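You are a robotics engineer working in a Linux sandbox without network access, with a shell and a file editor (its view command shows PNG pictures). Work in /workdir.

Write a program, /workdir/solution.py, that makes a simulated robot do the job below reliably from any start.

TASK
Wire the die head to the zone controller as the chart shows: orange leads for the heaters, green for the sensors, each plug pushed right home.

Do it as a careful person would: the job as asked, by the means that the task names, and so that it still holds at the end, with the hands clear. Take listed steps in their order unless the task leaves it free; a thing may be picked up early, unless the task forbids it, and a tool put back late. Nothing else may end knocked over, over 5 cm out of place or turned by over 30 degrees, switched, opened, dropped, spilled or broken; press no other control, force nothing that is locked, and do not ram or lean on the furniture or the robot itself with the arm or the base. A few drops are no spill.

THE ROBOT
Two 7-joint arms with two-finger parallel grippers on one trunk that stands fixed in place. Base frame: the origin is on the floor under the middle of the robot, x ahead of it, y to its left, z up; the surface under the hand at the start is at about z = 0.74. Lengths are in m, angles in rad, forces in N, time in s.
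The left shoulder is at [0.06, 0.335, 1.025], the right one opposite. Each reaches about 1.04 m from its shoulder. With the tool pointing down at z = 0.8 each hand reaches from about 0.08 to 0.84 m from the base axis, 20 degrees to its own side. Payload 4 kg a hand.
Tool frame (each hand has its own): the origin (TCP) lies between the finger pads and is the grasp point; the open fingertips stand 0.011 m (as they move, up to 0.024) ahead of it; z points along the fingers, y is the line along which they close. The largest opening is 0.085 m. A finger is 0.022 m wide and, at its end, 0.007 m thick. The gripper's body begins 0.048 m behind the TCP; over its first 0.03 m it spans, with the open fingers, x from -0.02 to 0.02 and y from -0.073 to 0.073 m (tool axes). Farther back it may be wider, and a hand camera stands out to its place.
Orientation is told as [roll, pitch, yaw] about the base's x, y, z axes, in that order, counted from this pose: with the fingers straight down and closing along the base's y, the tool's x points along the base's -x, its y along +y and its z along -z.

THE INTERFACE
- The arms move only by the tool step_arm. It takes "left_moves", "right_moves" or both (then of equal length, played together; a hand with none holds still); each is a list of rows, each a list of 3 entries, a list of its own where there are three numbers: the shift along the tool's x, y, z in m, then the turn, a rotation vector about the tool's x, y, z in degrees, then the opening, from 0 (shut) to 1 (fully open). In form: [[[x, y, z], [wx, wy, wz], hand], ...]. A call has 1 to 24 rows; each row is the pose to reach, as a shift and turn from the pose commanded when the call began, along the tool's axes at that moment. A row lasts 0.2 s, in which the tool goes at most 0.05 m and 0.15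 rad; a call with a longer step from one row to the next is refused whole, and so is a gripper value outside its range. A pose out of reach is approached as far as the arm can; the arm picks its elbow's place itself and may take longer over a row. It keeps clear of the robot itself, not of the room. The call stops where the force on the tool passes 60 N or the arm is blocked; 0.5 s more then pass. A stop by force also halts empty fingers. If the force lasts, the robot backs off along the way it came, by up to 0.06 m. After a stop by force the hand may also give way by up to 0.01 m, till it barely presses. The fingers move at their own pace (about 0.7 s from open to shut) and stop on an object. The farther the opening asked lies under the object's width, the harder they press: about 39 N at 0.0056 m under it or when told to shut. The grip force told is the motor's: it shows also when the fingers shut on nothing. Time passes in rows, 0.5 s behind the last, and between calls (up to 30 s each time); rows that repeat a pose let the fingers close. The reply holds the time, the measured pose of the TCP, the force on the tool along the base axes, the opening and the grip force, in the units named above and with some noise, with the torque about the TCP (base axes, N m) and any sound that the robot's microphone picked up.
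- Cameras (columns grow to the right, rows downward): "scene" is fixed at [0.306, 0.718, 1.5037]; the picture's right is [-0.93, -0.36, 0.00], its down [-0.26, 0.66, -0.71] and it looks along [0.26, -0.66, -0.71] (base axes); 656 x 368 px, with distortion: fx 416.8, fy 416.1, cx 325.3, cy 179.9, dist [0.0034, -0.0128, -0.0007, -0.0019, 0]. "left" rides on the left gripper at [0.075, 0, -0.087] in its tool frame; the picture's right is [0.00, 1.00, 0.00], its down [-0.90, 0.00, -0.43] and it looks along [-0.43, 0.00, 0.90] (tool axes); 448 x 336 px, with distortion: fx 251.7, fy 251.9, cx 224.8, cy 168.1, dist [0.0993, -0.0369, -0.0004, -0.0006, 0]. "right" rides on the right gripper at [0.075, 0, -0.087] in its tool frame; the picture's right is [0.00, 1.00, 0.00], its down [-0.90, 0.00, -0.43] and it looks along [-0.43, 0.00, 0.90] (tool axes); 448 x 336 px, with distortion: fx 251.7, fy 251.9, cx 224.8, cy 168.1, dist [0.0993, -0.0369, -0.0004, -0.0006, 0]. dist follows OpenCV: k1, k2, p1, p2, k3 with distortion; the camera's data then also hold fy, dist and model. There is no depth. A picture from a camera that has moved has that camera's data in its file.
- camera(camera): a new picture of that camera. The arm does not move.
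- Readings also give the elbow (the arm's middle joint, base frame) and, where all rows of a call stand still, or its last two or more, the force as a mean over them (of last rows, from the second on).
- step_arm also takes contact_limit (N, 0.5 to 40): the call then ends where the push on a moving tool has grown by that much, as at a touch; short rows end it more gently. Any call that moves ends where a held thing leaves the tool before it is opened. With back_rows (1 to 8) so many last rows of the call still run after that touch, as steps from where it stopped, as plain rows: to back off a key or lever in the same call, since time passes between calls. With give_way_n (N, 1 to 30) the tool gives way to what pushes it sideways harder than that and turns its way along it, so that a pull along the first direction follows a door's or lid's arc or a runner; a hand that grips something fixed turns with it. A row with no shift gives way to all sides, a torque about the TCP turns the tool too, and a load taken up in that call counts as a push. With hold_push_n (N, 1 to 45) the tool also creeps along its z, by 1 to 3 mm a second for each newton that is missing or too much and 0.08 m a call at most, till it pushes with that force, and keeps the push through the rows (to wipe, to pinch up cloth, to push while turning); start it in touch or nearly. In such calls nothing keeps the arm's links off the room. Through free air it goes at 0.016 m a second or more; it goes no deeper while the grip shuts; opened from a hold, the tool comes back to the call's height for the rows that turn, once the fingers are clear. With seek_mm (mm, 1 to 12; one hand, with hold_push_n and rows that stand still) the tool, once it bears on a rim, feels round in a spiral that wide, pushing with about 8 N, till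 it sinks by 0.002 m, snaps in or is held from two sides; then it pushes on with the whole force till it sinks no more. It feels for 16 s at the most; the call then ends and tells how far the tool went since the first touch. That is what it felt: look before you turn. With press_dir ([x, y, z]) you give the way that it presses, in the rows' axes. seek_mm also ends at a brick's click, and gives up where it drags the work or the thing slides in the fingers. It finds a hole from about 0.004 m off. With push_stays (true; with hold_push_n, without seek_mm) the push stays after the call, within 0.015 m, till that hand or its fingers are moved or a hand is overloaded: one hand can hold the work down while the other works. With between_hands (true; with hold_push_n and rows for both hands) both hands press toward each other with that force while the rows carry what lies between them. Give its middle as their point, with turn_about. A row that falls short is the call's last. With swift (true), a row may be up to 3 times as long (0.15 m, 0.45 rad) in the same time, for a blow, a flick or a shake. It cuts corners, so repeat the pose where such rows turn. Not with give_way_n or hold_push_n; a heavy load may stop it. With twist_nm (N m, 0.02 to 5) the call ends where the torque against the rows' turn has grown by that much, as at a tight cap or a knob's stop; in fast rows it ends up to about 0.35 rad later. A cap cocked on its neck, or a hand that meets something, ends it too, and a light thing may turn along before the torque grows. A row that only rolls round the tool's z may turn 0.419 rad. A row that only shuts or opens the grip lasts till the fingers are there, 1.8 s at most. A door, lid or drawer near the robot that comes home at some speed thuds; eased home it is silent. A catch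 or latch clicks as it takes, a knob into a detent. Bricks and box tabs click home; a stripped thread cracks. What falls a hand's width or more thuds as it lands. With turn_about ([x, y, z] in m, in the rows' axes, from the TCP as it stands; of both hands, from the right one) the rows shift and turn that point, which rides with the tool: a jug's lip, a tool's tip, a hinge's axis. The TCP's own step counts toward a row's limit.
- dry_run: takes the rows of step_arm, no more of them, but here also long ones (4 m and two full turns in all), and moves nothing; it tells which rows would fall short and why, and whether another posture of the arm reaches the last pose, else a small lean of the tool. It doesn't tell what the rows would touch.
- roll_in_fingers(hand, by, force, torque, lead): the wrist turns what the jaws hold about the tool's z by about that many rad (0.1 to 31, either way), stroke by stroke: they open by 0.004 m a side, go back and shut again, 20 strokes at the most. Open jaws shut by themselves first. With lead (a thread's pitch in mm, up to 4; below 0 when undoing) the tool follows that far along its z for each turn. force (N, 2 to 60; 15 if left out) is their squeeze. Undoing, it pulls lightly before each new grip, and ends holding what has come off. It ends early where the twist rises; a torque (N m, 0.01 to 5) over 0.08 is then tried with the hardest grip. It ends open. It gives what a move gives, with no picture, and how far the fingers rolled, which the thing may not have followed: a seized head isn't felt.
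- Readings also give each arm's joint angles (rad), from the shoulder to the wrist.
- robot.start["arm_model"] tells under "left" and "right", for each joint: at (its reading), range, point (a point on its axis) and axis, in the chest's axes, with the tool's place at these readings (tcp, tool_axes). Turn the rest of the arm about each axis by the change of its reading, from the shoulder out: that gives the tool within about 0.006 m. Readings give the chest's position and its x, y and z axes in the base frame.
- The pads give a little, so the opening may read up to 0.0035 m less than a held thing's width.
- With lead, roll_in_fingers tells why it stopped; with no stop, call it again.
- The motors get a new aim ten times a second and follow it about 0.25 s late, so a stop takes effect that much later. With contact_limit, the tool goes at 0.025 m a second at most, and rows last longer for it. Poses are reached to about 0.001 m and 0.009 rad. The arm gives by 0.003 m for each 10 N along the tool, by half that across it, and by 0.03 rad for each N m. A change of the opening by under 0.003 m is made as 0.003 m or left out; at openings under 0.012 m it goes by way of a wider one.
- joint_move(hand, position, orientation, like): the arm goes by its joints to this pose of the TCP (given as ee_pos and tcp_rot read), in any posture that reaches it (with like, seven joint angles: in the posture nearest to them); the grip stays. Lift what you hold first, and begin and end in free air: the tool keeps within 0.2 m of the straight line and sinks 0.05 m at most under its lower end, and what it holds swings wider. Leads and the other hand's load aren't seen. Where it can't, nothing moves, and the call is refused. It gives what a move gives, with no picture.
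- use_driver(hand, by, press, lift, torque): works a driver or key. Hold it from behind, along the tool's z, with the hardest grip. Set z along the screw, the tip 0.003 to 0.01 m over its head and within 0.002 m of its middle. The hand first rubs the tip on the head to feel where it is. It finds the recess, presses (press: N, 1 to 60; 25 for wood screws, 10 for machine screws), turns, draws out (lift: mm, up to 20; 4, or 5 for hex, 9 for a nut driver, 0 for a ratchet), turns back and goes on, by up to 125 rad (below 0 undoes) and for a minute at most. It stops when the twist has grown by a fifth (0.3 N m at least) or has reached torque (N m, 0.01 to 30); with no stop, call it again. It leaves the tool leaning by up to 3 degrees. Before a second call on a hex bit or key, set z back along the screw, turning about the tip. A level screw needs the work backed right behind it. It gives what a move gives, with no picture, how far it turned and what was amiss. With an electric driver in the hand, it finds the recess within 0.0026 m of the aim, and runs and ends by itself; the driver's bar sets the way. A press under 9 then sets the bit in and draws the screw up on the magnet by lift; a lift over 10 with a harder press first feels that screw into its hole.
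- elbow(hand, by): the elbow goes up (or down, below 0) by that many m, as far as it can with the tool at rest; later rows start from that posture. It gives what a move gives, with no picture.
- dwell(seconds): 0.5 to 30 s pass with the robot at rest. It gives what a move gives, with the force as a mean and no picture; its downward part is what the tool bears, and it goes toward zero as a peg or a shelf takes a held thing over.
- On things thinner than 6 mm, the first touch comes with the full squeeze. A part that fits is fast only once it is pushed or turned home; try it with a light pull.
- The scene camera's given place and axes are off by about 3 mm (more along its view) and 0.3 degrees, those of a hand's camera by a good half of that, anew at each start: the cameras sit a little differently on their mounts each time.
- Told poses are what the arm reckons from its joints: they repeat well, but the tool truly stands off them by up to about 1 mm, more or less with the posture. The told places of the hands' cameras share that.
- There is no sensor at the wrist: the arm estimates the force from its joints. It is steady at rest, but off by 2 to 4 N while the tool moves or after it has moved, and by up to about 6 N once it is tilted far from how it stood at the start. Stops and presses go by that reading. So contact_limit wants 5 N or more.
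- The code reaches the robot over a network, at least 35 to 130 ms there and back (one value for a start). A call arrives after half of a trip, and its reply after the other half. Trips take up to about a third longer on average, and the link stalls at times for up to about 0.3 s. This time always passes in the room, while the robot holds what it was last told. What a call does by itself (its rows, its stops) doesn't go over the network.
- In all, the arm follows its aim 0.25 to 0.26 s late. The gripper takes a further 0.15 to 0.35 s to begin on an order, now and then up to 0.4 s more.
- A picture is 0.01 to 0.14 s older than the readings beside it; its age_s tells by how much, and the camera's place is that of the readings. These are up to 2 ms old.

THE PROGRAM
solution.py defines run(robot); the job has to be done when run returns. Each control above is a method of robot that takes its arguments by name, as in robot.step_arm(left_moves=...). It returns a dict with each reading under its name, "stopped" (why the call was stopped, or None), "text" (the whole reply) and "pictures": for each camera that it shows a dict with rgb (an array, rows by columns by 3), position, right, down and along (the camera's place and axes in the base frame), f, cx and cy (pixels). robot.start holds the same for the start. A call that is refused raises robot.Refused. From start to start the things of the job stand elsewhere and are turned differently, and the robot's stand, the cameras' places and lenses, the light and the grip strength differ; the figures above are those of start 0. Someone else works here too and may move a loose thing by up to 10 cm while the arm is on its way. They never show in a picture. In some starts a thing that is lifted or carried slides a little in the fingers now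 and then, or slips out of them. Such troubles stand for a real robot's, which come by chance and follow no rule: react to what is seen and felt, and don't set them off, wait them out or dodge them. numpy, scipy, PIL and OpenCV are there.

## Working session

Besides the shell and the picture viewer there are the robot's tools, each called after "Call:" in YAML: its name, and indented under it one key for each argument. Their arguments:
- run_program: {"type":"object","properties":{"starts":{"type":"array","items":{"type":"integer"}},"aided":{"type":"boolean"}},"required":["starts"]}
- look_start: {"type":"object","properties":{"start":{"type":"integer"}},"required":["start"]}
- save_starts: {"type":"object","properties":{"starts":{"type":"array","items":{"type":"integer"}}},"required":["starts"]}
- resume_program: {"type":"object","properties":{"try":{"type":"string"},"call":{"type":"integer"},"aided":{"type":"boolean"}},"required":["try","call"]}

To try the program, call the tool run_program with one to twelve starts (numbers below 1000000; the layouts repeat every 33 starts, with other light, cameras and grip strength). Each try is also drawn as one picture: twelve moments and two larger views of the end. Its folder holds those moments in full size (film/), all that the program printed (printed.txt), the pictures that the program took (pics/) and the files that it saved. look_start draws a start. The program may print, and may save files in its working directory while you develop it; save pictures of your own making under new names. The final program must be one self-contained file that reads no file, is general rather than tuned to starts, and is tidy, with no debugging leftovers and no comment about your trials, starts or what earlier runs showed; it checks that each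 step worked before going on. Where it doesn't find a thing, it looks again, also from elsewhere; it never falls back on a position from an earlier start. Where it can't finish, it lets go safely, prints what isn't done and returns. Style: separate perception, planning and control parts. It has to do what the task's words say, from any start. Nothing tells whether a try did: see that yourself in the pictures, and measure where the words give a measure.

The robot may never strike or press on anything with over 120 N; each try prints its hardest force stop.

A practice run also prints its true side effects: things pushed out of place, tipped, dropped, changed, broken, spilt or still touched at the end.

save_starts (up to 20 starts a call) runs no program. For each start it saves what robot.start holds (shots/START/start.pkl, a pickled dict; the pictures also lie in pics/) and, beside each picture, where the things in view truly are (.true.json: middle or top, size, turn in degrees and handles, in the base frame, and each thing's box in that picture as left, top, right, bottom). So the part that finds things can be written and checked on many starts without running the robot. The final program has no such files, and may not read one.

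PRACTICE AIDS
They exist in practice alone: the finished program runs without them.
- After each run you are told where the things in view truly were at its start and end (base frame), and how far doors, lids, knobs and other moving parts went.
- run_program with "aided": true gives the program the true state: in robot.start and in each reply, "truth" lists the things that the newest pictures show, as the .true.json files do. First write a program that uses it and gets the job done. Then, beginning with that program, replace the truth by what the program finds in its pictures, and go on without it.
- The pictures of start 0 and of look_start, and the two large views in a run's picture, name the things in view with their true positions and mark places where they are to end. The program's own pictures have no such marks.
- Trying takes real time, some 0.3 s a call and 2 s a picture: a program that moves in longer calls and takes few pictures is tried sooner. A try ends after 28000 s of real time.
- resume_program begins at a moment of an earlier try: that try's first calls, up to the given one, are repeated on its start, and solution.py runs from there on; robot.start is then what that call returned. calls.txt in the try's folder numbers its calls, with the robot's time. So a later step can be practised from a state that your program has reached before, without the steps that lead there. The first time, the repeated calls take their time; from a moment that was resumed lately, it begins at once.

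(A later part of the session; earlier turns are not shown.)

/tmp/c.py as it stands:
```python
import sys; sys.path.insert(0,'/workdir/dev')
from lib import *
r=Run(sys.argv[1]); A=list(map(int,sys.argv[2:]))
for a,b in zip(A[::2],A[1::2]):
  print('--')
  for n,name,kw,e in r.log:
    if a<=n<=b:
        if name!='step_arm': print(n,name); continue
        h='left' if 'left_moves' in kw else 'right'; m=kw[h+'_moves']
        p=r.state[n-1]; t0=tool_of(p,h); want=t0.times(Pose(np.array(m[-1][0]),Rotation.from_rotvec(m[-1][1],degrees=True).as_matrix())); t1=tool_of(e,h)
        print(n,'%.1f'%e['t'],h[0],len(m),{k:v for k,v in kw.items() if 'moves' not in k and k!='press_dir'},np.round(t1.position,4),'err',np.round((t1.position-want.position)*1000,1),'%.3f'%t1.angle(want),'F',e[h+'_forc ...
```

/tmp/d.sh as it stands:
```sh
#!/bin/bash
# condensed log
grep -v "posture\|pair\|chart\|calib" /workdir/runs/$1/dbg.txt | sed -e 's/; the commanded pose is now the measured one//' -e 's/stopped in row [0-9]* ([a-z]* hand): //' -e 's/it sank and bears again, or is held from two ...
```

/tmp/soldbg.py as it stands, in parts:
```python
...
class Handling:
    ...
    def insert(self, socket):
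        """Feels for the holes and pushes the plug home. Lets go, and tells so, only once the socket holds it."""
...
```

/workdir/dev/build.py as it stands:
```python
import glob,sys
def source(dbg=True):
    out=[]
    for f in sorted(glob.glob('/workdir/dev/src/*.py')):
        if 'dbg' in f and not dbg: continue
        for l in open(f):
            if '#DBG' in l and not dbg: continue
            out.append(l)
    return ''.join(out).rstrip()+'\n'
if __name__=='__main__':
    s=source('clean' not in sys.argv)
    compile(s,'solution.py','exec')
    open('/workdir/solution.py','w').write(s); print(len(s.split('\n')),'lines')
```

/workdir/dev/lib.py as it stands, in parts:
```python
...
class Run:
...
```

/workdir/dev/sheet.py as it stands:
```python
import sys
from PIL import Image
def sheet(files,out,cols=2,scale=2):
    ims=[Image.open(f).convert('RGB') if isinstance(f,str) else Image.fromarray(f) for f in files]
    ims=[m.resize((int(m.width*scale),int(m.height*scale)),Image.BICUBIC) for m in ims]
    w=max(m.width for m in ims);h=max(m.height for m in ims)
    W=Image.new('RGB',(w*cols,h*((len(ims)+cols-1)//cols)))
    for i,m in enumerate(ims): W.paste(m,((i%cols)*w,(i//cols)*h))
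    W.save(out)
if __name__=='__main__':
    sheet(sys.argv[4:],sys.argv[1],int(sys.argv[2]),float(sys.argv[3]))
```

```bash
cd /workdir && /tmp/d.sh 009_start2 | cut -c1-200 | grep -v "moved\|aim\|down\|shut" | head -150
```

```text
#30 == plug 2 heater [-0.076 0.129] -8 -> 0 left lean 12 entry [0. 0. 5.] risk 0.00 cost 0.72
#39 held -0.1 0.0 0.1 [-1.9 -0.4 -1.1] yaw -0 tilt 90
#42 held 0.3 0.6 0.0 [-2.5 -0.8 -1. ] yaw -0 tilt 90
#46 ~ step_arm sank snap
#46 seek 5 [ 2.4 0.4 -0.4]
#57 == plug 0 heater [-0.084 0.04 ] -30 -> 8 right lean 12 entry [0. 0. 5.] risk 0.00 cost -0.48
#66 held 0.1 0.6 0.1 [-2.2 -0.7 -1.1] yaw 0 tilt 90
#69 held 0.4 0.4 0.0 [-1.8 0.7 -1.3] yaw -1 tilt 91
#72 ~ step_arm sank snap
#72 seek 5 [ 2.8 0.1 -0.6]
#83 == plug 9 sensor [-0.12 -0.031] 15 -> 3 left lean 12 entry [-30. -0. 5.] risk 0.12 cost 0.85
#93 held -0.1 0.4 0.1 [-1.6 -0.3 -1.1] yaw -1 tilt 90
#96 held -1.1 1.6 0.0 [-1.6 -0.7 -1.3] yaw 0 tilt 90
#99 ~ step_arm sank None
#99 seek 5 [-5.521 0.4 0.9]
#100 ~ step_arm None snap
#100 push [ 0.3 0.37 -1.0]
#111 == plug 10 sensor [-0.09 -0.112] -27 -> 7 left lean 33 entry [-60. -0. 5.] risk 0.86 cost 0.60
#121 held 0.0 0.1 0.1 [ 0.8 -1.1 -1.1] yaw -1 tilt 90
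#124 FAILED
#133 == plug 10 sensor [-0.091 -0.114] -29 -> 7 left lean 22 entry [-80. 0. 5.] risk 0.87 cost 0.75
#143 held -0.5 0.6 0.1 [-0.9 -0.4 -1.1] yaw -0 tilt 90
#146 held -0.1 0.3 0.1 [-1.2 -0.3 -1.9] yaw 0 tilt 90
#150 ~ step_arm sank None
#150 seek 5 [-6.0 0.6 1.5]
#151 push [-5.3 0.7 0.814 ]
#152 held 1.9 0.7 0.0 [-1.5 -0.3 -0.4] yaw 0 tilt 85
#153 ~ step_arm None snap
#154 seek 10 [ 0.8 1.1 -2.2]
#155 push [ 3.9 0.6 -2.532 ]
#156 held -0.4 0.0 0.1 [-5.8 -0.4 1.2] yaw 0 tilt 91
#158 ~ step_arm the held thing left the tool None
#158 push home sensor socket 1 of the die head False 0.0351
#168 == plug 4 heater [-0.09 -0.257] 4 -> 10 right lean 12 entry [0. 0. 5.] risk 0.00 cost 1.25
#177 held -0.1 0.1 0.1 [-1.9 -0.1 -1.1] yaw -1 tilt 90
#180 held 0.0 0.2 0.0 [-2. 0.3 -1. ] yaw -0 tilt 90
#184 ~ step_arm sank snap
#184 seek 5 [ 2.8 -0.0 2.2]
#195 == plug 5 heater [-0.095 -0.173] 2 -> 4 left lean 22 entry [-15. 0. 5.] risk 0.06 cost -0.29
#205 held -1.7 0.5 0.1 [-3.1 -0.8 -1.1] yaw -0 tilt 90
#208 held 0.6 0.2 0.105 [-0.7 -0.8 -1.7] yaw -0 tilt 90
#212 ~ step_arm sank snap
#212 seek 5 [ 1.1 0.3 -0.8]
#223 == plug 6 sensor [-0.083 0.264] 0 -> 1 right lean 33 entry [-15. -0. 5.] risk 0.06 cost 1.46
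#233 held 0.9 1.2 0.1 [-0.8 0.4 -1.1] yaw 0 tilt 90
#236 FAILED
#245 == plug 7 sensor [-0.058 -0.326] 24 -> 5 right lean 12 entry [0. 0. 5.] risk 0.00 cost 1.77
#254 held 0.6 0.3 0.0 [135.8 196.6 41.9] yaw -23 tilt 90
#257 held -0.9 1.9 0.0 [ 34.9 91.9 -81.3] yaw -0 tilt 90
#260 ~ step_arm sank None
#260 seek 5 [-5.7 0.0 0.8]
#261 ~ step_arm None snap
#261 push [ 0.4 -0.2 -1.144 ]
#264 ~ step_arm the held thing left the tool None
#273 == plug 11 sensor [-0.039 -0.357] -64 -> [-0.153 -0.3 ] right lean 3 entry [0. 0. 5.] CORD risk 0.62 cost 0.80
#295 == plug 11 sensor [-0.076 -0.305] -51 -> 11 right lean 12 entry [20. 0. 5.] risk 0.08 cost -0.39
#305 held -0.2 0.2 0.0 [-127.2 183.6 41.9] yaw 52 tilt 90
#308 held -0.8 0.6 0.0 [ 32.9 184.7 -81.6] yaw 1 tilt 90
#312 ~ step_arm sank snap
#312 seek 5 [-0.8 0.0 -0.0]
#323 == plug 6 sensor [-0.083 0.265] 1 -> 1 right lean 22 entry [-30. 0. 5.] risk 0.37 cost 1.98
#333 held 0.2 0.0 0.134 [-1.6 -0.2 -1.1] yaw 1 tilt 90
#336 FAILED
#345 == plug 1 heater [-0.036 0.367] 13 -> 6 left lean 12 entry [0. 0. 5.] risk 0.00 cost 2.23
#354 held -0.3 1.3 0.1 [-2.2 -0.3 -1.1] yaw -0 tilt 90
#357 held 0.3 0.5 0.0 [-2.1 -0. -1. ] yaw -1 tilt 90
#361 ~ step_arm sank snap
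#361 seek 5 [2.4 0.8 0.3]
#363 ~ ['left an: row 5 (row 5: joint 4 at its end (1 is at the shoulder); short by 0.024 m and 0.0 rad)']
#372 == plug 3 heater [-0.071 0.381] 73 -> 2 left lean 12 entry [0. 0. 5.] risk 0.00 cost -0.42
#381 held 0.1 1.1 0.1 [-1.6 -0.7 -1.1] yaw 0 tilt 90
#384 held 2.0 0.3 0.0 [-1.3 -0.7 -1. ] yaw -0 tilt 90
#387 ~ step_arm sank snap
#387 seek 5 [ 3.7 0.4 -1.7]
#398 == plug 6 sensor [-0.083 0.265] 5 -> 1 right lean 22 entry [-45. -0. 5.] risk 0.35 cost 2.15
#408 held -0.0 0.4 0.1 [-1.3 -0.3 -1.1] yaw 1 tilt 90
#411 FAILED
#420 == plug 8 sensor [-0.085 0.178] -6 -> [-0.259 0.21 ] right lean 3 entry [-15. -0. 5.] CORD risk 0.68 cost 2.62
#442 == plug 8 sensor [-0.185 0.204] 0 -> 9 right lean 12 entry [0. 0. 5.] risk 0.00 cost 1.37
#451 held 0.3 0.9 0.0 [-1. 0.1 -1.1] yaw 0 tilt 90
#454 held -0.7 0.0 0.0 [-0.6 0.1 -0.5] yaw 0 tilt 90
#457 ~ step_arm sank snap
#457 seek 5 [-0.562 0.286 -0.3]
#468 == plug 6 sensor [-0.104 0.233] 64 -> 1 left lean 12 entry [ 0. 45. 17.] risk 1.34 cost 1.50
#478 held 0.3 0.6 0.0 [-0.3 0.1 -1.1] yaw 0 tilt 90
#481 held 0.0 1.4 0.0 [ 0.7 -0.8 -0.8] yaw 1 tilt 90
#484 ~ step_arm sank None
#484 seek 5 [-5.093 0.2 0.3]
#485 ~ step_arm None snap
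#485 push [ 0.7 0.2 -0.9]
#487 ~ step_arm the force on the tool passed its limit at 60 N (the readings are from after the stop) None
#500 inspect heater socket 1 of the controller -0.9 0.0 0.6 True
#500 inspect sensor socket 1 of the controller -0.1 0.024 0.6 True
#500 inspect heater socket 2 of the controller -0.3 0.0 0.6 True
#500 inspect sensor socket 2 of the controller -0.2 0.0 0.689 True
#500 inspect heater socket 3 of the controller 0.0 0.0 0.6 True
#500 inspect sensor socket 3 of the controller -0.0 0.0 0.7 True
#500 inspect heater socket 1 of the die head 0.3 0.0 0.7 True
#500 inspect sensor socket 1 of the die head 0.2 0.0 0.7 False
#507 push home sensor socket 1 of the die head False 0.0351
#509 inspect heater socket 2 of the die head 0.4 0.0 0.7 True
#509 inspect sensor socket 2 of the die head -0.1 0.0 0.6 True
#509 inspect heater socket 3 of the die head 0.1 0.0 0.7 True
#509 inspect sensor socket 3 of the die head -0.3 0.031 0.7 True
#522 inspect heater socket 1 of the controller -0.7 0.0 0.6 True
#522 inspect sensor socket 1 of the controller 0.0 0.0 0.7 True
#522 inspect heater socket 2 of the controller -0.5 0.0 0.6 True
#522 inspect sensor socket 2 of the controller -0.1 0.0 0.6 True
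#522 inspect heater socket 3 of the controller 0.2 0.0 0.6 True
#522 inspect sensor socket 3 of the controller 0.0 0.0 0.7 True
#522 inspect heater socket 1 of the die head 0.1 0.0 0.7 True
#522 inspect sensor socket 1 of the die head -0.0 0.0 0.696 False
#522 inspect heater socket 2 of the die head 0.4 0.0 0.7 True
#522 inspect sensor socket 2 of the die head -0.2 0.0 0.6 True
#522 inspect heater socket 3 of the die head -0.1 0.0 0.6 True
#522 inspect sensor socket 3 of the die head -0.3 0.0 0.7 True
```

View /workdir/runs/009_start2/film.png

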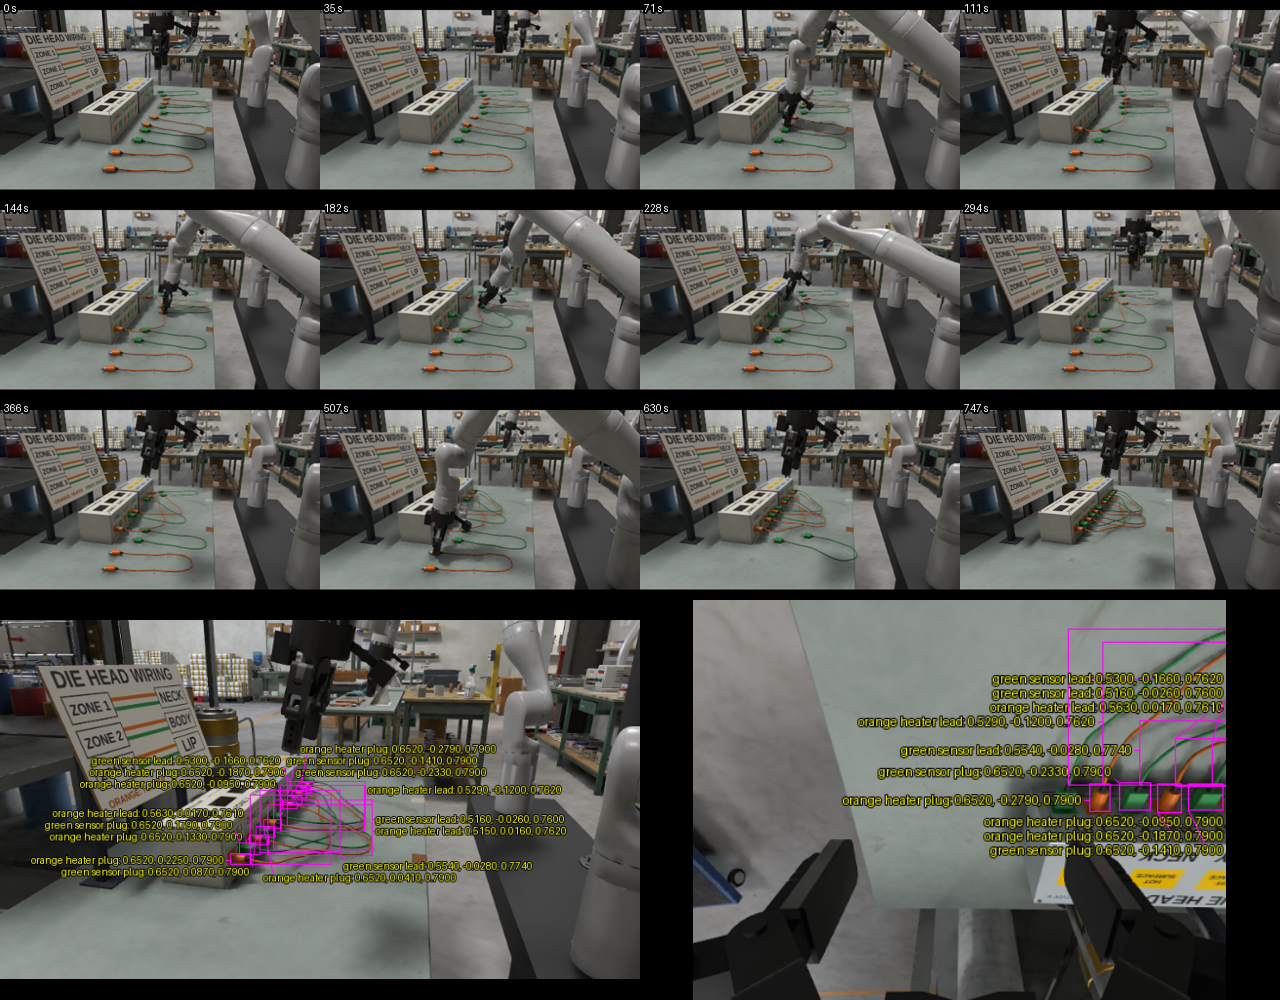

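```bash
cd /workdir && python3 /tmp/c.py 009_start2 44 49 97 104 148 160 258 266 310 315 483 489 | cut -c1-230; python3 - <<'E'
import sys; sys.path.insert(0,'/workdir/dev')
from lib import *
r=Run('009_start2')
for n in (99,100): print(r.reply[n]['text'][:1500]); print(r.reply[n].keys())
E
```

```text
--
44 78.9 l 5 {'contact_limit': 12.0} [0.627  0.2258 0.8104] err [-0.4  0.9  0.5] 0.004 F [0.0, 0.6, 0.4] w 0.0179   
45 80.0 l 2 {} [0.6275 0.2244 0.8094] err [ 0.1 -0.5 -0.5] 0.008 F [-0.3, 1.4, 0.4] w 0.0179   
46 84.8 l 8 {'hold_push_n': 36.0, 'seek_mm': 5} [0.6506 0.2251 0.8104] err [23.1  0.7  1. ] 0.145 F [-4.7, 1.4, 1.5] w 0.0179 snap stopped in row 8 (left hand): it sank and bears ag [-0.143, 0.988, -0.698, 1.283, -2.431, -1.054, -
47 86.4 l 1 {} [0.6507 0.2251 0.8105] err [0.1 0.  0.1] 0.002 F [-1.6, 1.0, -0.3] w 0.0296   
48 88.5 l 7 {} [0.647  0.2234 0.9402] err [ 0.3 -0.4 -0.2] 0.003 F [-1.0, 1.9, -1.2] w 0.0296   
49 90.7 l 8 {} [0.4745 0.0907 1.0372] err [0.6 0.9 0.2] 0.004 F [-0.8, 0.8, 0.2] w 0.085   
--
97 151.0 l 4 {} [0.6247 0.086  0.8309] err [ 0.3 -1.1 -0.2] 0.002 F [-0.3, 0.0, 0.7] w 0.025   
98 152.9 l 6 {'contact_limit': 12.0} [0.6279 0.0869 0.8111] err [-0.5 -0.2  0. ] 0.005 F [-0.5, 1.4, 1.1] w 0.025   
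99 156.4 l 8 {'hold_push_n': 36.0, 'seek_mm': 5} [0.6421 0.0876 0.8124] err [14.2  0.7  1.3] 0.055 F [-2.2, 1.2, -0.9] w 0.025  stopped in row 8 (left hand): it sank and bears ag [0.075, 1.018, -0.745, 1.255, -2.318, -1.028, -0.94
100 158.6 l 8 {'hold_push_n': 45.0} [0.6491 0.0872 0.8107] err [ 7.  -0.4 -1.7] 0.060 F [-39.0, 4.7, 10.1] w 0.025 snap  [0.094, 1.07, -0.759, 1.129, -2.349, -1.138, -0.86]
101 160.1 l 1 {} [0.6522 0.0837 0.8088] err [ 3.1 -3.5 -1.9] 0.005 F [-37.5, 5.0, 6.5] w 0.0378   
102 162.2 l 7 {} [0.6602 0.0883 0.9414] err [13.6  5.   2.9] 0.053 F [-0.9, 0.1, -0.5] w 0.0367   [0.091, 0.92, -0.819, 0.993, -2.417, -1.337, -0.782]
103 164.5 l 8 {} [0.4738 0.0899 1.0362] err [-0.1  0.1 -0.8] 0.006 F [-0.2, -0.5, 1.2] w 0.085   
104 camera
--
148 223.8 l 5 {'contact_limit': 12.0} [ 0.6242 -0.1422  0.8132] err [-0.1 -0.8  1. ] 0.005 F [0.3, 0.4, 0.5] w 0.025   
149 224.8 l 2 {} [ 0.624  -0.1412  0.812 ] err [-0.3  0.2 -0.2] 0.008 F [0.1, -0.5, 0.5] w 0.025   
150 228.5 l 8 {'hold_push_n': 36.0, 'seek_mm': 5} [ 0.638  -0.141   0.8146] err [14.   0.2  2.6] 0.084 F [-3.6, 0.6, -0.2] w 0.025  stopped in row 8 (left hand): it sank and bears ag [0.567, 1.223, -0.733, 0.726, -2.169, -1.229, -
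151 230.7 l 8 {'hold_push_n': 45.0} [ 0.64   -0.1415  0.8144] err [ 2.  -0.5 -0.2] 0.061 F [-39.9, 8.8, 9.5] w 0.0254   [0.604, 1.285, -0.754, 0.543, -2.199, -1.351, -1.009]
152 camera
153 232.2 l 3 {} [ 0.6427 -0.1406  0.8101] err [18.4  0.8 -2.1] 0.026 F [-18.8, 7.8, 5.8] w 0.025 snap  [0.557, 1.175, -0.681, 0.894, -2.086, -1.086, -1.264]
154 249.0 l 8 {'hold_push_n': 36.0, 'seek_mm': 10} [ 0.6422 -0.1391  0.8094] err [-0.5  1.5 -0.7] 0.050 F [-8.9, -1.8, 5.1] w 0.025   [0.527, 1.143, -0.675, 0.991, -2.058, -0.997, -1.326]
155 251.2 l 8 {'hold_push_n': 45.0} [ 0.646  -0.1397  0.8095] err [ 3.8 -0.6  0.1] 0.034 F [-42.7, 13.7, 15.3] w 0.0254   [0.527, 1.171, -0.696, 0.916, -2.094, -1.047, -1.255]
156 camera
157 253.0 l 1 {} [ 0.6465 -0.1452  0.8088] err [ 0.5 -5.5 -0.7] 0.011 F [-37.6, 5.9, 12.8] w 0.0367   
158 254.6 l 3 {'contact_limit': 9.0} [ 0.6463 -0.1445  0.8082] err [ 3.6 -3.1 -3.8] 0.016 F [-3.8, 0.6, 1.3] w 0.0351  stopped in row 3 (left hand): the held thing left  
159 256.6 l 7 {} [ 0.622  -0.1435  0.9319] err [-1.2  0.  -1.6] 0.010 F [-0.1, -0.6, 0.4] w 0.0382   
160 258.9 l 8 {} [0.4733 0.0903 1.0371] err [-0.6  0.5  0.1] 0.004 F [0.3, -0.4, 0.0] w 0.085   
--
258 382.4 r 4 {} [ 0.6243 -0.0048  0.8325] err [0.2 0.2 0.3] 0.003 F [-0.4, 2.1, 2.9] w 0.025   
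259 384.3 r 6 {'contact_limit': 12.0} [ 0.6281 -0.0051  0.812 ] err [ 0.  -0.1 -0.2] 0.007 F [-0.6, 1.4, 2.1] w 0.025   
260 387.7 r 8 {'hold_push_n': 36.0, 'seek_mm': 5} [ 0.6415 -0.0047  0.8135] err [13.4  0.4  1.5] 0.056 F [-3.6, -0.3, 2.1] w 0.025  stopped in row 8 (right hand): it sank and bears a [0.264, 1.086, -0.717, 1.049, -2.34, -1.136, -0
261 389.9 r 8 {'hold_push_n': 45.0} [ 0.6489 -0.0045  0.8118] err [ 7.4  0.2 -1.7] 0.061 F [-37.5, -6.2, 11.1] w 0.0254 snap  [0.288, 1.145, -0.728, 0.902, -2.365, -1.253, -0.89]
262 391.6 r 1 {} [0.6526 0.0005 0.8106] err [ 3.7  5.  -1.2] 0.013 F [-36.9, -3.9, 8.2] w 0.0355   
263 392.5 r 1 {} [0.6526 0.0005 0.8106] err [0. 0. 0.] 0.000 F [-36.9, -3.9, 8.2] w 0.0355   
264 394.2 r 7 {} [ 0.6527 -0.005   0.8385] err [   5.9   -6.6 -101.8] 0.014 F [-1.6, 0.1, 2.6] w 0.0371  stopped in row 4 (right hand): the held thing left 
265 396.6 l 9 {} [0.4735 0.0896 1.0367] err [-0.4 -0.2 -0.3] 0.003 F [-1.0, 1.4, 1.0] w 0.085   
266 camera
--
310 453.8 r 6 {'contact_limit': 12.0} [ 0.6279 -0.3266  0.8106] err [-0.5 -1.4 -0.2] 0.006 F [-0.2, 2.9, 2.8] w 0.025   
311 454.8 r 2 {} [ 0.6282 -0.3238  0.8116] err [-0.2  1.4  0.8] 0.007 F [-0.9, 0.5, 3.4] w 0.025   
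312 458.7 r 8 {'hold_push_n': 36.0, 'seek_mm': 5} [ 0.6471 -0.3252  0.8112] err [18.9 -1.4 -0.4] 0.084 F [-2.8, 1.3, 2.8] w 0.025 snap stopped in row 8 (right hand): it sank and bears a [-0.415, 0.981, -0.834, 1.428, -2.278, -0.97
313 460.0 r 1 {} [ 0.6476 -0.3257  0.8106] err [ 0.5 -0.5 -0.6] 0.000 F [-0.1, 1.4, 1.9] w 0.0367   
314 462.0 r 7 {} [ 0.6392 -0.3256  0.9407] err [-0.8 -0.3  0.6] 0.000 F [0.5, 1.2, 2.0] w 0.0367   
315 464.2 l 8 {} [0.4739 0.0895 1.0365] err [ 0.  -0.3 -0.5] 0.006 F [-1.0, 1.6, 0.8] w 0.085   
--
483 692.3 l 6 {'contact_limit': 12.0} [0.6269 0.1789 0.8112] err [ 0.1 -0.1  0.1] 0.002 F [0.5, 1.1, 0.4] w 0.0254   
484 695.9 l 8 {'hold_push_n': 36.0, 'seek_mm': 5} [0.641  0.1792 0.8119] err [14.1  0.3  0.7] 0.063 F [-3.3, 1.1, 0.7] w 0.0254  stopped in row 8 (left hand): it sank and bears ag [-0.134, 0.986, -0.815, 1.395, -2.255, -0.988, -0.
485 698.2 l 8 {'hold_push_n': 45.0} [0.6479 0.179  0.811 ] err [ 6.9 -0.2 -0.9] 0.057 F [-39.7, 2.5, 10.5] w 0.025 snap  [-0.115, 1.033, -0.826, 1.285, -2.288, -1.087, -0.808]
486 700.3 l 1 {} [0.6519 0.1765 0.8088] err [ 4.  -2.5 -2.2] 0.013 F [-37.9, 3.1, 7.2] w 0.0363   
487 701.8 l 7 {} [0.6517 0.179  0.8521] err [  5.7   2.7 -86.4] 0.004 F [-0.9, 1.0, 0.1] w 0.0355  stopped in row 5 (left hand): the force on the too 
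488 704.0 l 8 {} [0.4717 0.0904 1.0361] err [-2.2  0.6 -0.9] 0.011 F [0.0, 0.7, 0.7] w 0.085   
489 camera
t: 156.4
left_ee_pos: [0.6421, 0.0876, 0.8124]
left_tcp_rot: [-0.007, -0.15, 0.011]
left_force: [-2.2, 1.2, -0.9]
left_mean force: [-9.6, 2.52, 2.1]
left_wrist_torque: [-0.05, -0.3, 0.04]
left_width: 0.025
left_finger_force: 42.0
left_joint angles: [0.075, 1.018, -0.745, 1.255, -2.318, -1.028, -0.941]
left_elbow: [0.4153, 0.3101, 1.25]
right_ee_pos: [0.4883, -0.4699, 1.0525]
right_tcp_rot: [-0.002, -0.204, 0.003]
right_force: [-1.0, -0.1, 1.8]
right_mean force: [-0.93, 0.81, 2.07]
right_wrist_torque: [0.14, -0.43, 0.03]
right_width: 0.0846
right_finger_force: 0.0
right_joint angles: [-1.169, 0.422, -1.168, 1.597, -2.737, -1.182, -0.04]
right_elbow: [0.117, -0.487, 1.411]
left joints allow a turn about the tool's z of: [4.189, -2.443]
the left tool went since the first touch: [0.0055, 0.0, 0.0013]
chest position: [-0.0, -0.0, 1.0247]
chest axes: [[1.0, 0.0, 0.0], [0.0, 1.0, 0.0], [0.0, 0.0, 1.0]]
stopped in row 8 (left hand): it sank and bears again, or is held from two sides; the commanded pose is now the measured one
dict_keys(['stopped', 'text', 't', 'left_ee_pos', 'left_tcp_rot', 'left_force', 'left_mean force', 'left_wrist_torque', 'left_width', 'left_finger_force', 'left_joint angles', 'left_elbow', 'right_ee_pos', 'right_tcp_rot', 'right_force', 'right_mean force', 'right_wrist_torque', 'right_width', 'right_finger_force', 'right_joint angles', 'right_elbow', "left joints allow a turn about the tool's z of", 'the left tool went since the first touch', 'chest position', 'chest axes', 'stopped in row 8 (left hand)'])
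t: 158.6
left_ee_pos: [0.6491, 0.0872, 0.8107]
left_tcp_rot: [0.012, -0.094, -0.002]
left_force: [-39.0, 4.7, 10.1]
left_mean force: [-31.46, 6.11, 8.65]
left_wrist_torque: [0.11, 0.22, 0.27]
left_width: 0.025
left_finger_force: 41.7
left_joint angles: [0.094, 1.07, -0.759, 1.129, -2.349, -1.138, -0.86]
left_elbow: [0.4259, 0.3029, 1.231]
right_ee_pos: [0.4871, -0.4698, 1.053]
right_tcp_rot: [-0.003, -0.204, 0.003]
right_force: [-0.4, 0.5, 1.6]
right_mean force: [-0.68, 0.32, 1.66]
right_wrist_torque: [0.16, -0.16, 0.09]
right_width: 0.0846
right_finger_force: 0.1
right_joint angles: [-1.169, 0.422, -1.168, 1.597, -2.737, -1.182, -0.04]
right_elbow: [0.117, -0.487, 1.411]
left joints allow a turn about the tool's z of: [4.014, -2.618]
chest position: [-0.001, 0.0001, 1.0248]
chest axes: [[1.0, 0.0, 0.0011], [0.0, 1.0, -0.0001], [-0.0011, 0.0001, 1.0]]
heard: snap
dict_keys(['stopped', 'text', 't', 'left_ee_pos', 'left_tcp_rot', 'left_force', 'left_mean force', 'left_wrist_torque', 'left_width', 'left_finger_force', 'left_joint angles', 'left_elbow', 'right_ee_pos', 'right_tcp_rot', 'right_force', 'right_mean force', 'right_wrist_torque', 'right_width', 'right_finger_force', 'right_joint angles', 'right_elbow', "left joints allow a turn about the tool's z of", 'chest position', 'chest axes', 'heard'])
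```

```bash
cd /workdir && /tmp/d.sh 009_start4 | cut -c1-220 | grep "==\|FAILED\|dry\|pop\|EMPTY\|blocked\|EXTRA" | head -90; cat dev/kin0.py; python3 - <<'E'
import pickle,glob
f=glob.glob('/workdir/shots/*/start.pkl')[0]
d=pickle.load(open(f,'rb'))
print(d['arm_model']['left'])
E
```

```text
#30 == plug 9 sensor [-0.086 -0.109] 1 -> 7 left lean 12 entry [0. 0. 5.] risk 0.00 cost 0.66
#58 == plug 7 sensor [-0.088 -0.023] 0 -> 3 left lean 12 entry [0. 0. 5.] risk 0.00 cost -0.50
#85 == plug 1 heater [-0.093 0.033] -4 -> 8 right lean 12 entry [0. 0. 5.] risk 0.00 cost 0.72
#112 == plug 0 heater [-0.088 0.124] 10 -> 0 left lean 12 entry [-100. 0. 5.] risk 0.57 cost 0.33
#139 == plug 5 heater [-0.174 -0.17 ] -1 -> 10 left lean 12 entry [0. 0. 5.] risk 0.00 cost 0.87
#165 == plug 4 heater [-0.166 -0.075] 43 -> 4 left lean 12 entry [0. 0. 5.] risk 0.00 cost -0.50
#192 == plug 6 sensor [-0.095 0.251] 7 -> 1 left lean 12 entry [-45. -0. 5.] risk 0.18 cost 1.68
#221 == plug 8 sensor [-0.087 0.167] 4 -> 9 right lean 22 entry [-60. 45. 17.] risk 1.40 cost 1.04
#234 FAILED
#243 == plug 8 sensor [-0.086 0.169] 5 -> 9 right lean 33 entry [-100. 0. 5.] risk 0.43 cost 0.90
#256 FAILED
#265 == plug 8 sensor [-0.087 0.169] 5 -> 9 right lean 22 entry [0. 0. 5.] risk 1.25 cost 1.29
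#277 FAILED
#286 == plug 8 sensor [-0.083 0.166] 7 -> [-0.262 0.12 ] left lean 3 entry [-60. 25. 7.] CORD risk 0.88 cost 1.75
#308 == plug 8 sensor [-0.221 0.115] -8 -> 9 right lean 12 entry [0. 0. 5.] risk 0.00 cost 0.09
#335 == plug 3 heater [0.05 0.394] -32 -> 6 left lean 12 entry [0. 0. 5.] risk 0.00 cost 2.43
#362 == plug 2 heater [0.016 0.34 ] 60 -> [-0.077 0.352] left lean 33 entry [0. 0. 5.] risk 0.00 cost 1.49
#363 == plug 2 heater [0.016 0.34 ] 60 -> [-0.255 0.36 ] left lean 3 entry [-30. 25. 7.] CORD risk 1.18 cost 1.61
#373 ~ step_arm the arm was blocked pop
#377 FAILED
#386 EMPTY heater socket 1 of the die head [(0.5369947), (0.0)]
#386 == plug 10 sensor [ 0.033 -0.433] -32 -> 11 right lean 12 entry [0. 0. 5.] risk 0.00 cost 2.88
#412 == plug 11 sensor [ 0.08 -0.36] -35 -> [-0.282 -0.051] right lean 3 entry [-60. -25. 7.] CORD risk 1.45 cost 2.44
#434 == plug 11 sensor [-0.163 -0.215] -66 -> 5 left lean 12 entry [0. 0. 5.] risk 1.00 cost 0.55
#445 ~ step_arm the arm was blocked None
#449 FAILED
#458 == plug 11 sensor [-0.172 -0.202] -46 -> 5 left lean 12 entry [-100. -0. 5.] risk 1.40 cost 1.11
#461 FAILED
#470 == plug 11 sensor [-0.169 -0.2 ] -40 -> 5 right lean 22 entry [-80. -0. 5.] risk 1.32 cost 1.80
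#473 FAILED
#482 == plug 11 sensor [-0.169 -0.2 ] -41 -> 5 left lean 12 entry [-100. 0. 5.] risk 1.40 cost 2.10
#485 FAILED
#494 == plug 11 sensor [-0.169 -0.2 ] -41 -> 5 right lean 22 entry [-80. 0. 5.] risk 1.32 cost 2.78
#497 FAILED
#506 == plug 11 sensor [-0.169 -0.2 ] -41 -> 5 left lean 12 entry [-100. -0. 5.] risk 1.40 cost 3.10
#509 FAILED
#518 == plug 3 heater [-0.037 -0.011] -89 -> [-0.257 -0.15 ] left lean 3 entry [ -0. -25. 7.] CORD risk 1.03 cost 3.24
#539 == plug 2 heater [-0.02 0.303] 41 -> [-0.153 0.36 ] left lean 3 entry [0. 0. 5.] CORD risk 1.62 cost 3.60
#560 == plug 2 heater [-0.09 0.371] 28 -> 2 left lean 12 entry [0. 0. 5.] risk 0.00 cost 1.54
#586 == plug 3 heater [-0.021 -0.009] -52 -> [-0.256 -0.15 ] left lean 3 entry [-30. -0. 5.] CORD risk 0.94 cost 1.85
#600 FAILED
#609 == plug 11 sensor [-0.169 -0.2 ] -41 -> [-0.262 -0.12 ] left lean 3 entry [-60. -0. 5.] CORD risk 1.76 cost 3.75
#630 == plug 11 sensor [-0.147 -0.243] -43 -> 5 left lean 12 entry [0. 0. 5.] risk 2.00 cost 2.72
#633 FAILED
#642 == plug 11 sensor [-0.147 -0.243] -42 -> 5 left lean 22 entry [-100. 0. 5.] risk 1.51 cost 2.73
#645 FAILED
#654 == plug 11 sensor [-0.147 -0.243] -42 -> 5 left lean 22 entry [-100. 0. 5.] risk 1.47 cost 3.49
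#666 FAILED
#675 == plug 11 sensor [-0.196 -0.172] -19 -> 5 left lean 12 entry [-100. 0. 5.] risk 1.37 cost 2.66
#678 FAILED
#687 == plug 11 sensor [-0.196 -0.172] -19 -> 5 left lean 12 entry [-100. -0. 5.] risk 1.37 cost 3.47
#690 FAILED
#699 == plug 11 sensor [-0.193 -0.17 ] -23 -> 5 left lean 12 entry [-100. 0. 5.] risk 1.40 cost 4.31
#702 FAILED
#711 == plug 11 sensor [-0.193 -0.169] -23 -> 5 right lean 33 entry [-80. -0. 5.] risk 1.32 cost 4.56
#723 FAILED
#732 == plug 11 sensor [-0.167 -0.194] -30 -> 5 left lean 12 entry [-100. 0. 5.] risk 1.40 cost 3.48
#735 FAILED
#744 == plug 11 sensor [-0.167 -0.194] -30 -> 5 left lean 12 entry [-100. -0. 5.] risk 1.40 cost 4.28
#747 FAILED
#756 == plug 11 sensor [-0.167 -0.193] -30 -> 5 left lean 12 entry [-100. -0. 5.] risk 1.40 cost 5.08
#759 FAILED
#768 == plug 11 sensor [-0.167 -0.193] -30 -> 5 left lean 12 entry [-100. 0. 5.] risk 1.40 cost 5.88
#771 FAILED
#780 == plug 11 sensor [-0.167 -0.193] -29 -> [-0.262 -0.03 ] right lean 3 entry [-60. 0. 5.] CORD risk 1.76 cost 6.46
#801 == plug 11 sensor [-0.141 -0.249] -54 -> [-0.261 -0.18 ] left lean 3 entry [-100. 0. 5.] CORD risk 2.43 cost 7.42
#822 == plug 11 sensor [-0.135 -0.308] -48 -> 5 left lean 12 entry [35. 0. 5.] risk 0.45 cost 3.40
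#834 FAILED
#843 == plug 11 sensor [-0.14 -0.305] -68 -> [-0.261 -0.21 ] left lean 3 entry [-60. -0. 5.] CORD risk 1.76 cost 7.56
#864 == plug 11 sensor [-0.15 -0.36] -76 -> 5 left lean 12 entry [-100. -0. 5.] risk 0.57 cost 3.78
#867 FAILED
#876 == plug 11 sensor [-0.15 -0.36] -76 -> 5 left lean 12 entry [-100. -0. 5.] risk 0.45 cost 4.46
#879 FAILED
#888 == plug 11 sensor [-0.15 -0.36] -77 -> 5 left lean 22 entry [0. 0. 5.] risk 1.14 cost 5.05
#891 FAILED
import numpy as np, pickle
from scipy.spatial.transform import Rotation as Rot
from scipy.optimize import least_squares
np.set_printoptions(precision=2,suppress=True,linewidth=200)
R0=np.diag([-1.,1,-1])
def ori(yaw=0,lean=0): return Rot.from_euler('xyz',[0,-lean,yaw],degrees=True).as_matrix()@R0
S=pickle.load(open('/workdir/shots/0/start.pkl','rb'))
def fk(h,q):
    m=S['arm_model'][h]; R=np.eye(3); t=np.zeros(3); pts=[]
    for a,p,ax,qq in zip(m['at'],m['point'],m['axis'],q):
        p=np.array(p); pts.append(R@p+t+[0,0,1.0248])
        Ri=Rot.from_rotvec(np.array(ax)/np.linalg.norm(ax)*(qq-a)).as_matrix()
        t=R@(p-Ri@p)+t; R=R@Ri
    return R@m['tcp']+t+[0,0,1.0248],R@np.array(m['tool_axes']).T,np.array(pts)
def ik(h,p,R,q0,j3=None):
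    def f(q):
        a,b,_=fk(h,q); r=np.r_[(a-p)*3,Rot.from_matrix(b@R.T).as_rotvec(),0.002*(q-q0)]
        return np.r_[r,(q[2]-j3)] if j3 is not None else r
    r=least_squares(f,np.array(q0,float)); return r.x,np.linalg.norm(r.fun[:6])
if __name__=='__main__':
    q0=np.array([0,0.7,-0.5,1.5,0.5,0.9,2.4])
    for p,yaw in [((0.70,0.567,0.77),-33),((0.70,0.567,0.77),30),((0.60,0.35,0.77),-33),((0.6,0.35,0.77),90),((0.6,0.35,0.77),-90),((0.45,0.3,0.77),0),((0.45,0.0,0.77),-30),((0.45,0.0,0.77),60),((0.64,0.225,0.81),0),((0.64,-0.1,0.81),0),((0.58,0.39,0.81),-8)]:
        print(p,yaw)
        for j3 in (0,-0.5,-1.0,-1.5):
            q,e=ik('left',np.array(p),ori(yaw,15),q0,j3); print('    ',q,round(e,3),fk('left',q)[2][3])
{'at': [-0.22672, 0.17663, -0.66724, 1.50395, 0.10961, 1.49959, 2.70125], 'range': [[-3.05433, 3.05433], [-2.19911, 2.19911], [-3.05433, 3.05433], [0.03491, 2.53073], [-3.05433, 3.05433], [-2.04204, 2.04204], [-3.05433, 3.05433]], 'point': [[0.06, 0.33, -0.1284], [0.0588, 0.3352, 0.0], [0.0934, 0.3498, 0.2071], [0.1268, 0.3523, 0.4149], [0.3121, 0.2578, 0.4006], [0.4076, 0.2126, 0.3929], [0.4074, 0.2125, 0.2255]], 'axis': [[0.0, 0.0, -1.0], [-0.2247, 0.9744, 0.0], [0.1713, 0.0395, 0.9844], [0.4171, 0.9023, -0.1088], [0.902, -0.4257, -0.0721], [0.4268, 0.9044, 0.0003], [-0.0007, 0.0006, -1.0]], 'slides': [False, False, False, False, False, False, False], 'tcp': [0.4073, 0.2126, 0.0834], 'tool_axes': [[-1.0, 0.0005, 0.0007], [0.0005, 1.0, 0.0006], [-0.0007, 0.0006, -1.0]]}
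```

```bash
cd /workdir && python3 /tmp/mos.py 009_start4 30,221,335,362,434 0.0018 && grep -A3 dry runs/009_start4/dbg.txt | cut -c1-400 | head -20
```

```text
[490 #363] dry left hand would fall short: row 1, 2 (row 1: joint 6 at its end (1 is at the shoulder); short by 0.026 m and 0.209 rad; another posture of the arm reaches the last pose)
[490 #363] == plug 2 heater [0.016 0.34 ] 60 -> [-0.255  0.36 ] left lean 3 entry [-30.  25.   7.] CORD risk 1.18 cost 1.61
[501 #369] down [-0.153  -0.0597  0.4462] [-0.328, 0.831, -0.599, 1.826, -2.372, -0.693, -1.208]
[503 #371] shut 0.0024
```

View /workdir/v/a.png

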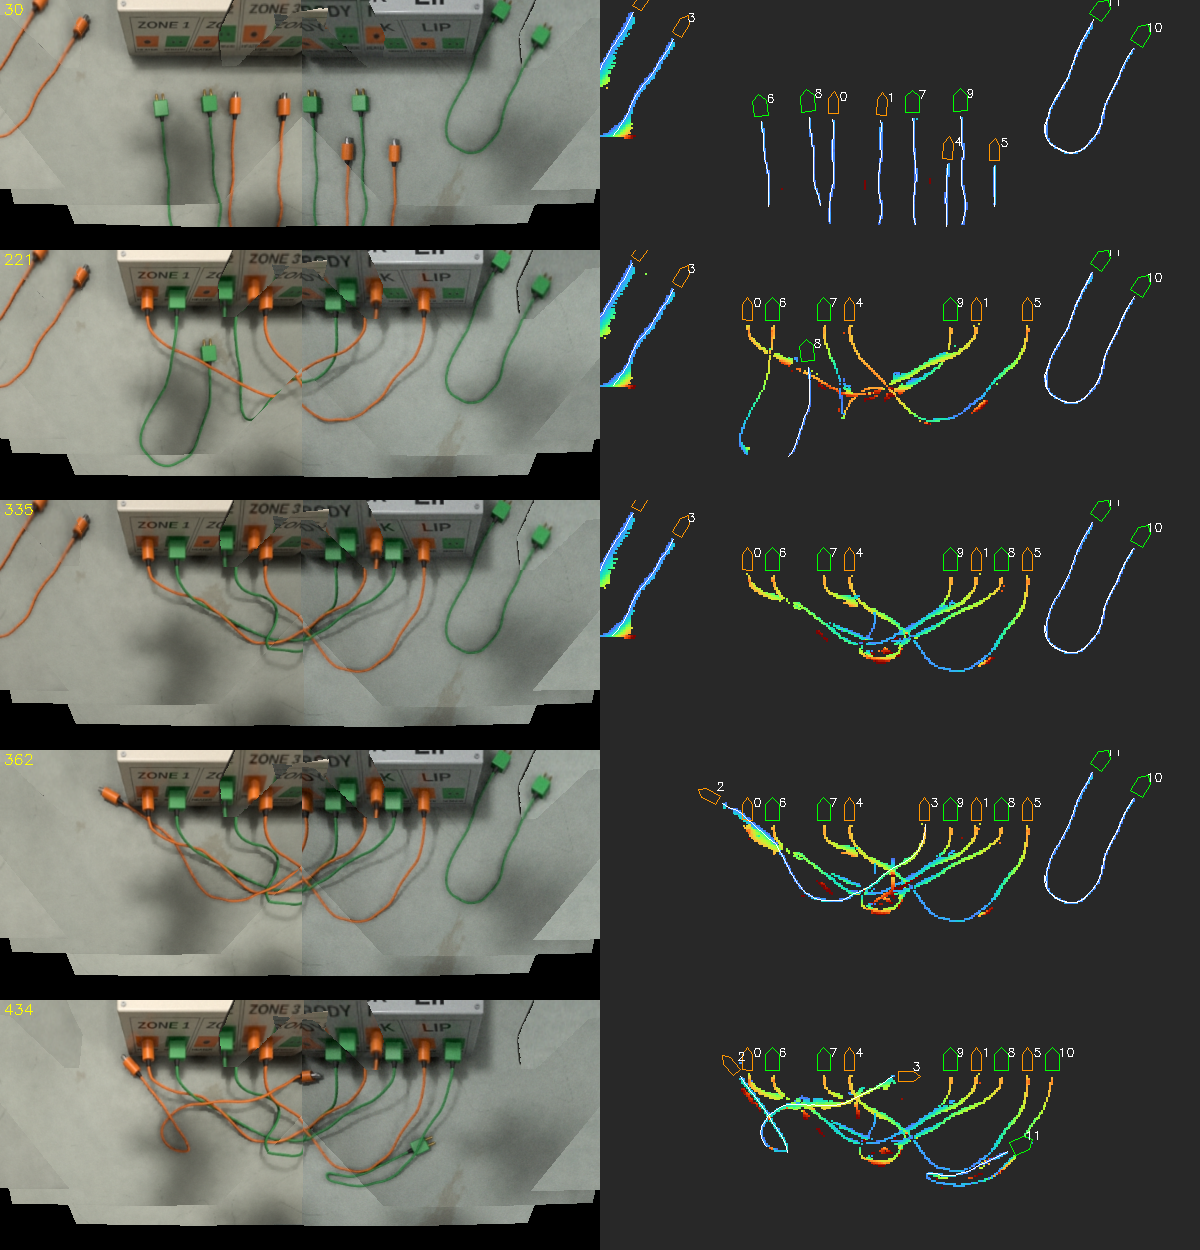

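```bash
cd /workdir && /tmp/d.sh 009_start14 | cut -c1-200 | awk -F'[# ]' '$2>=585 && $2<=660' ; python3 /tmp/c.py 009_start14 605 616 | cut -c1-170;  /tmp/d.sh 009_start19 | cut -c1-200 | awk -F'[# ]' '$2>=480 && $2<=520' ; python3 /tmp/c.py 009_start19 499 510 | cut -c1-170
```

```text
#586 aim [((0.12), 1.1, 0, ' [-1.6 -2.2 1. ] yaw 1 tilt 80')]
#590 down [-0.1 0.0 0.8] [-0.22, 0.876, -0.597, 1.721, -2.159, -0.707, -1.415]
#592 shut 0.0176
#593 held -0.7 2.5 0.1 [-1.1 -0.2 3. ] yaw 3 tilt 69
#596 held 0.1 2.5 0.079 [-0.4 -0.6 3.3] yaw 3 tilt 69
#600 seek 5 [-6.8 -0.5 7.6]
#601 push [ 2.948 -0.5 11.6]
#602 held 5.1 8.2 0.1 [-6. -0.9 4.1] yaw 8 tilt 35
#604 seek 10 [ 3.9 -0.495 9.4]
#605 push [ 4.3 -0.1 9.9]
#606 held 1.3 4.3 0.1 [-7.8 -1.3 3.4] yaw 6 tilt 44
#609 ~ step_arm the force on the tool changed by as much as was asked; the commanded pose now lies on the row's line, as far along as the tool got None
#609 push home heater socket 1 of the controller False 0.0256
#619 EMPTY heater socket 1 of the controller [(0.17571345), (0.08099642), (0.4103461)]
#619 moved 3 [-0.0 0.2] [-0.0 0.2] 18 0.0 
#619 == plug 3 heater [-0.06 0.289] 18 -> 0 left lean 12 entry [0. 0. 5.] risk 0.00 cost 0.09
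#622 aim [((0.05), 0.3, 0, ' [ 0.1 -1.7 -1. ] yaw 0 tilt 90')]
#625 down [0.0 0.1 0.4] [-0.251, 0.969, -0.66, 1.534, -2.18, -0.782, -1.134]
#627 shut 0.018
#628 held -0.3 2.8 0.1 [-0.5 -0.7 -1. ] yaw 0 tilt 90
#631 held -1.7 2.6 0.0 [-0.7 -0.6 -1.2] yaw 0 tilt 90
#634 ~ step_arm sank snap
#634 seek 5 [ 3.1 -1.559 -1.1]
#645 == plug 9 sensor [-0.11 0.224] 30 -> 7 left lean 12 entry [-60. -0. 5.] risk 0.35 cost 2.54
#648 aim [((0.1), 1.3, 0, ' [ 0.2 -1.1 -1. ] yaw -0 tilt 90')]
#652 down [-0.0 0.2 0.1] [-0.063, 0.904, -0.581, 1.642, -2.189, -0.771, -1.557]
#654 shut 0.0252
#655 held 0.3 1.4 0.1 [ 0.7 -0.6 -1. ] yaw 1 tilt 90
#658 held -1.8 1.3 0.0 [ 0.7 -1.1 -0.8] yaw 0 tilt 90
--
605 851.8 l 8 {'hold_push_n': 45.0} [0.7003 0.2784 0.8212] err [1.7 0.1 1. ] 0.066 F [-37.2, -1.4, 13.2] w 0.0176   [-0.342, 1.054, -0.876, 1.25, -2.293, -1.002, -0.588]
606 camera
607 854.5 l 1 {} [0.7005 0.2806 0.819 ] err [ 0.2  2.2 -2.2] 0.007 F [-36.0, -0.2, 12.1] w 0.0275   
608 855.2 l 1 {} [0.7006 0.2806 0.819 ] err [0.1 0.  0. ] 0.000 F [-35.6, -0.3, 12.2] w 0.0275   
609 856.5 l 4 {'contact_limit': 9.0} [0.6999 0.2781 0.8175] err [1.3 0.9 8.1] 0.031 F [-4.6, 2.3, 3.2] w 0.0256  stopped in row 4 (left hand): the force on the too [-0.31
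610 858.4 l 7 {} [0.6891 0.2809 0.9462] err [ 0.5  1.  -0.2] 0.004 F [-1.0, 1.2, 1.8] w 0.0295   
611 860.7 l 8 {} [0.522  0.1427 1.0372] err [-0.4  0.5  0.2] 0.005 F [-0.8, 1.5, 1.3] w 0.0851   
612 camera
613 camera
614 862.5 l 5 {} [0.6198 0.2718 0.9795] err [-0.2 -0.2 -1.1] 0.004 F [-2.1, 2.5, 2.0] w 0.0851   
615 camera
616 camera
#484 moved 5 [-0.0 0.0] [-0.1 0.004 ] -119 0.1 
#484 == plug 5 heater [-0.103 0.004] -119 -> 6 right lean 12 entry [0. 0. 5.] risk 1.50 cost 1.20
#487 aim [((0.29), 10.3, 16, ' [-3.6 2. 4.8] yaw 163 tilt 66')]
#490 down [1.2 0.0 1.3] [0.396, 1.07, -0.449, 1.129, -2.583, -1.225, -2.71]
#492 shut 0.0182
#493 held 0.4 0.1 0.1 [-1. -0.1 3.8] yaw 177 tilt 75
#496 held 1.7 1.9 0.0 [-1.5 -0.6 3.6] yaw 177 tilt 75
#499 seek 5 [-6.0 -0.5 3.7]
#500 push [ 7.6 -0.1 3.6]
#501 held 0.1 0.1 0.2 [-15.8 0.3 2.4] yaw 177 tilt 68
#503 ~ step_arm the force on the tool changed by as much as was asked; the commanded pose now lies on the row's line, as far along as the tool got None
#503 push home heater socket 1 of the die head False 0.0205
#513 EMPTY heater socket 1 of the die head [(0.0), (0.0)]
#513 moved 5 [-0.0 -0.0] [-0.0 -0.0] 3 0.0 
#513 == plug 5 heater [-0.047 -0.046] 3 -> 6 right lean 22 entry [-15. 0. 5.] risk 0.07 cost -0.39
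#516 aim [((0.12), 0.9, 1, ' [-2.8 -1. -0.2] yaw 0 tilt 90')]
#520 down [ 0.2 0.0 -0.4] [0.115, 0.929, -0.607, 1.691, -1.852, -0.635, -1.484]
--
499 694.1 r 8 {'hold_push_n': 36.0, 'seek_mm': 5} [ 0.637 -0.095  0.815] err [12.7 -0.1  4.4] 0.076 F [-12.0, 6.0, -3.1] w 0.0175   [0.047, 1.04, -0.834, 1.264, -2.217, -
500 696.3 r 8 {'hold_push_n': 45.0} [ 0.6515 -0.0944  0.8152] err [14.5  0.6  0.2] 0.036 F [-40.2, -1.8, 3.0] w 0.0175   [0.068, 1.084, -0.836, 1.143, -2.246, -1.178, -0.
501 camera
502 697.7 r 1 {} [ 0.6517 -0.0894  0.8143] err [ 0.2  5.  -0.9] 0.019 F [-34.3, 3.3, 0.8] w 0.0297   
503 699.0 r 3 {'contact_limit': 9.0} [ 0.6515 -0.0914  0.8132] err [-1.1  3.5  5.1] 0.008 F [-2.5, -0.2, 1.5] w 0.0205  stopped in row 3 (right hand): the force on the to
504 701.0 r 7 {} [ 0.6442 -0.0911  0.9432] err [-0.3  0.   0.4] 0.004 F [-0.9, 2.3, -0.4] w 0.0297   
505 703.2 l 8 {} [0.473  0.0895 1.0361] err [-0.5 -0.7 -0.1] 0.004 F [1.4, 0.4, -0.7] w 0.0851   
506 camera
507 camera
508 705.1 l 5 {} [0.5714 0.2212 0.9799] err [0.4 1.2 0.1] 0.007 F [0.6, -1.3, 2.6] w 0.0851   
509 camera
510 camera
```

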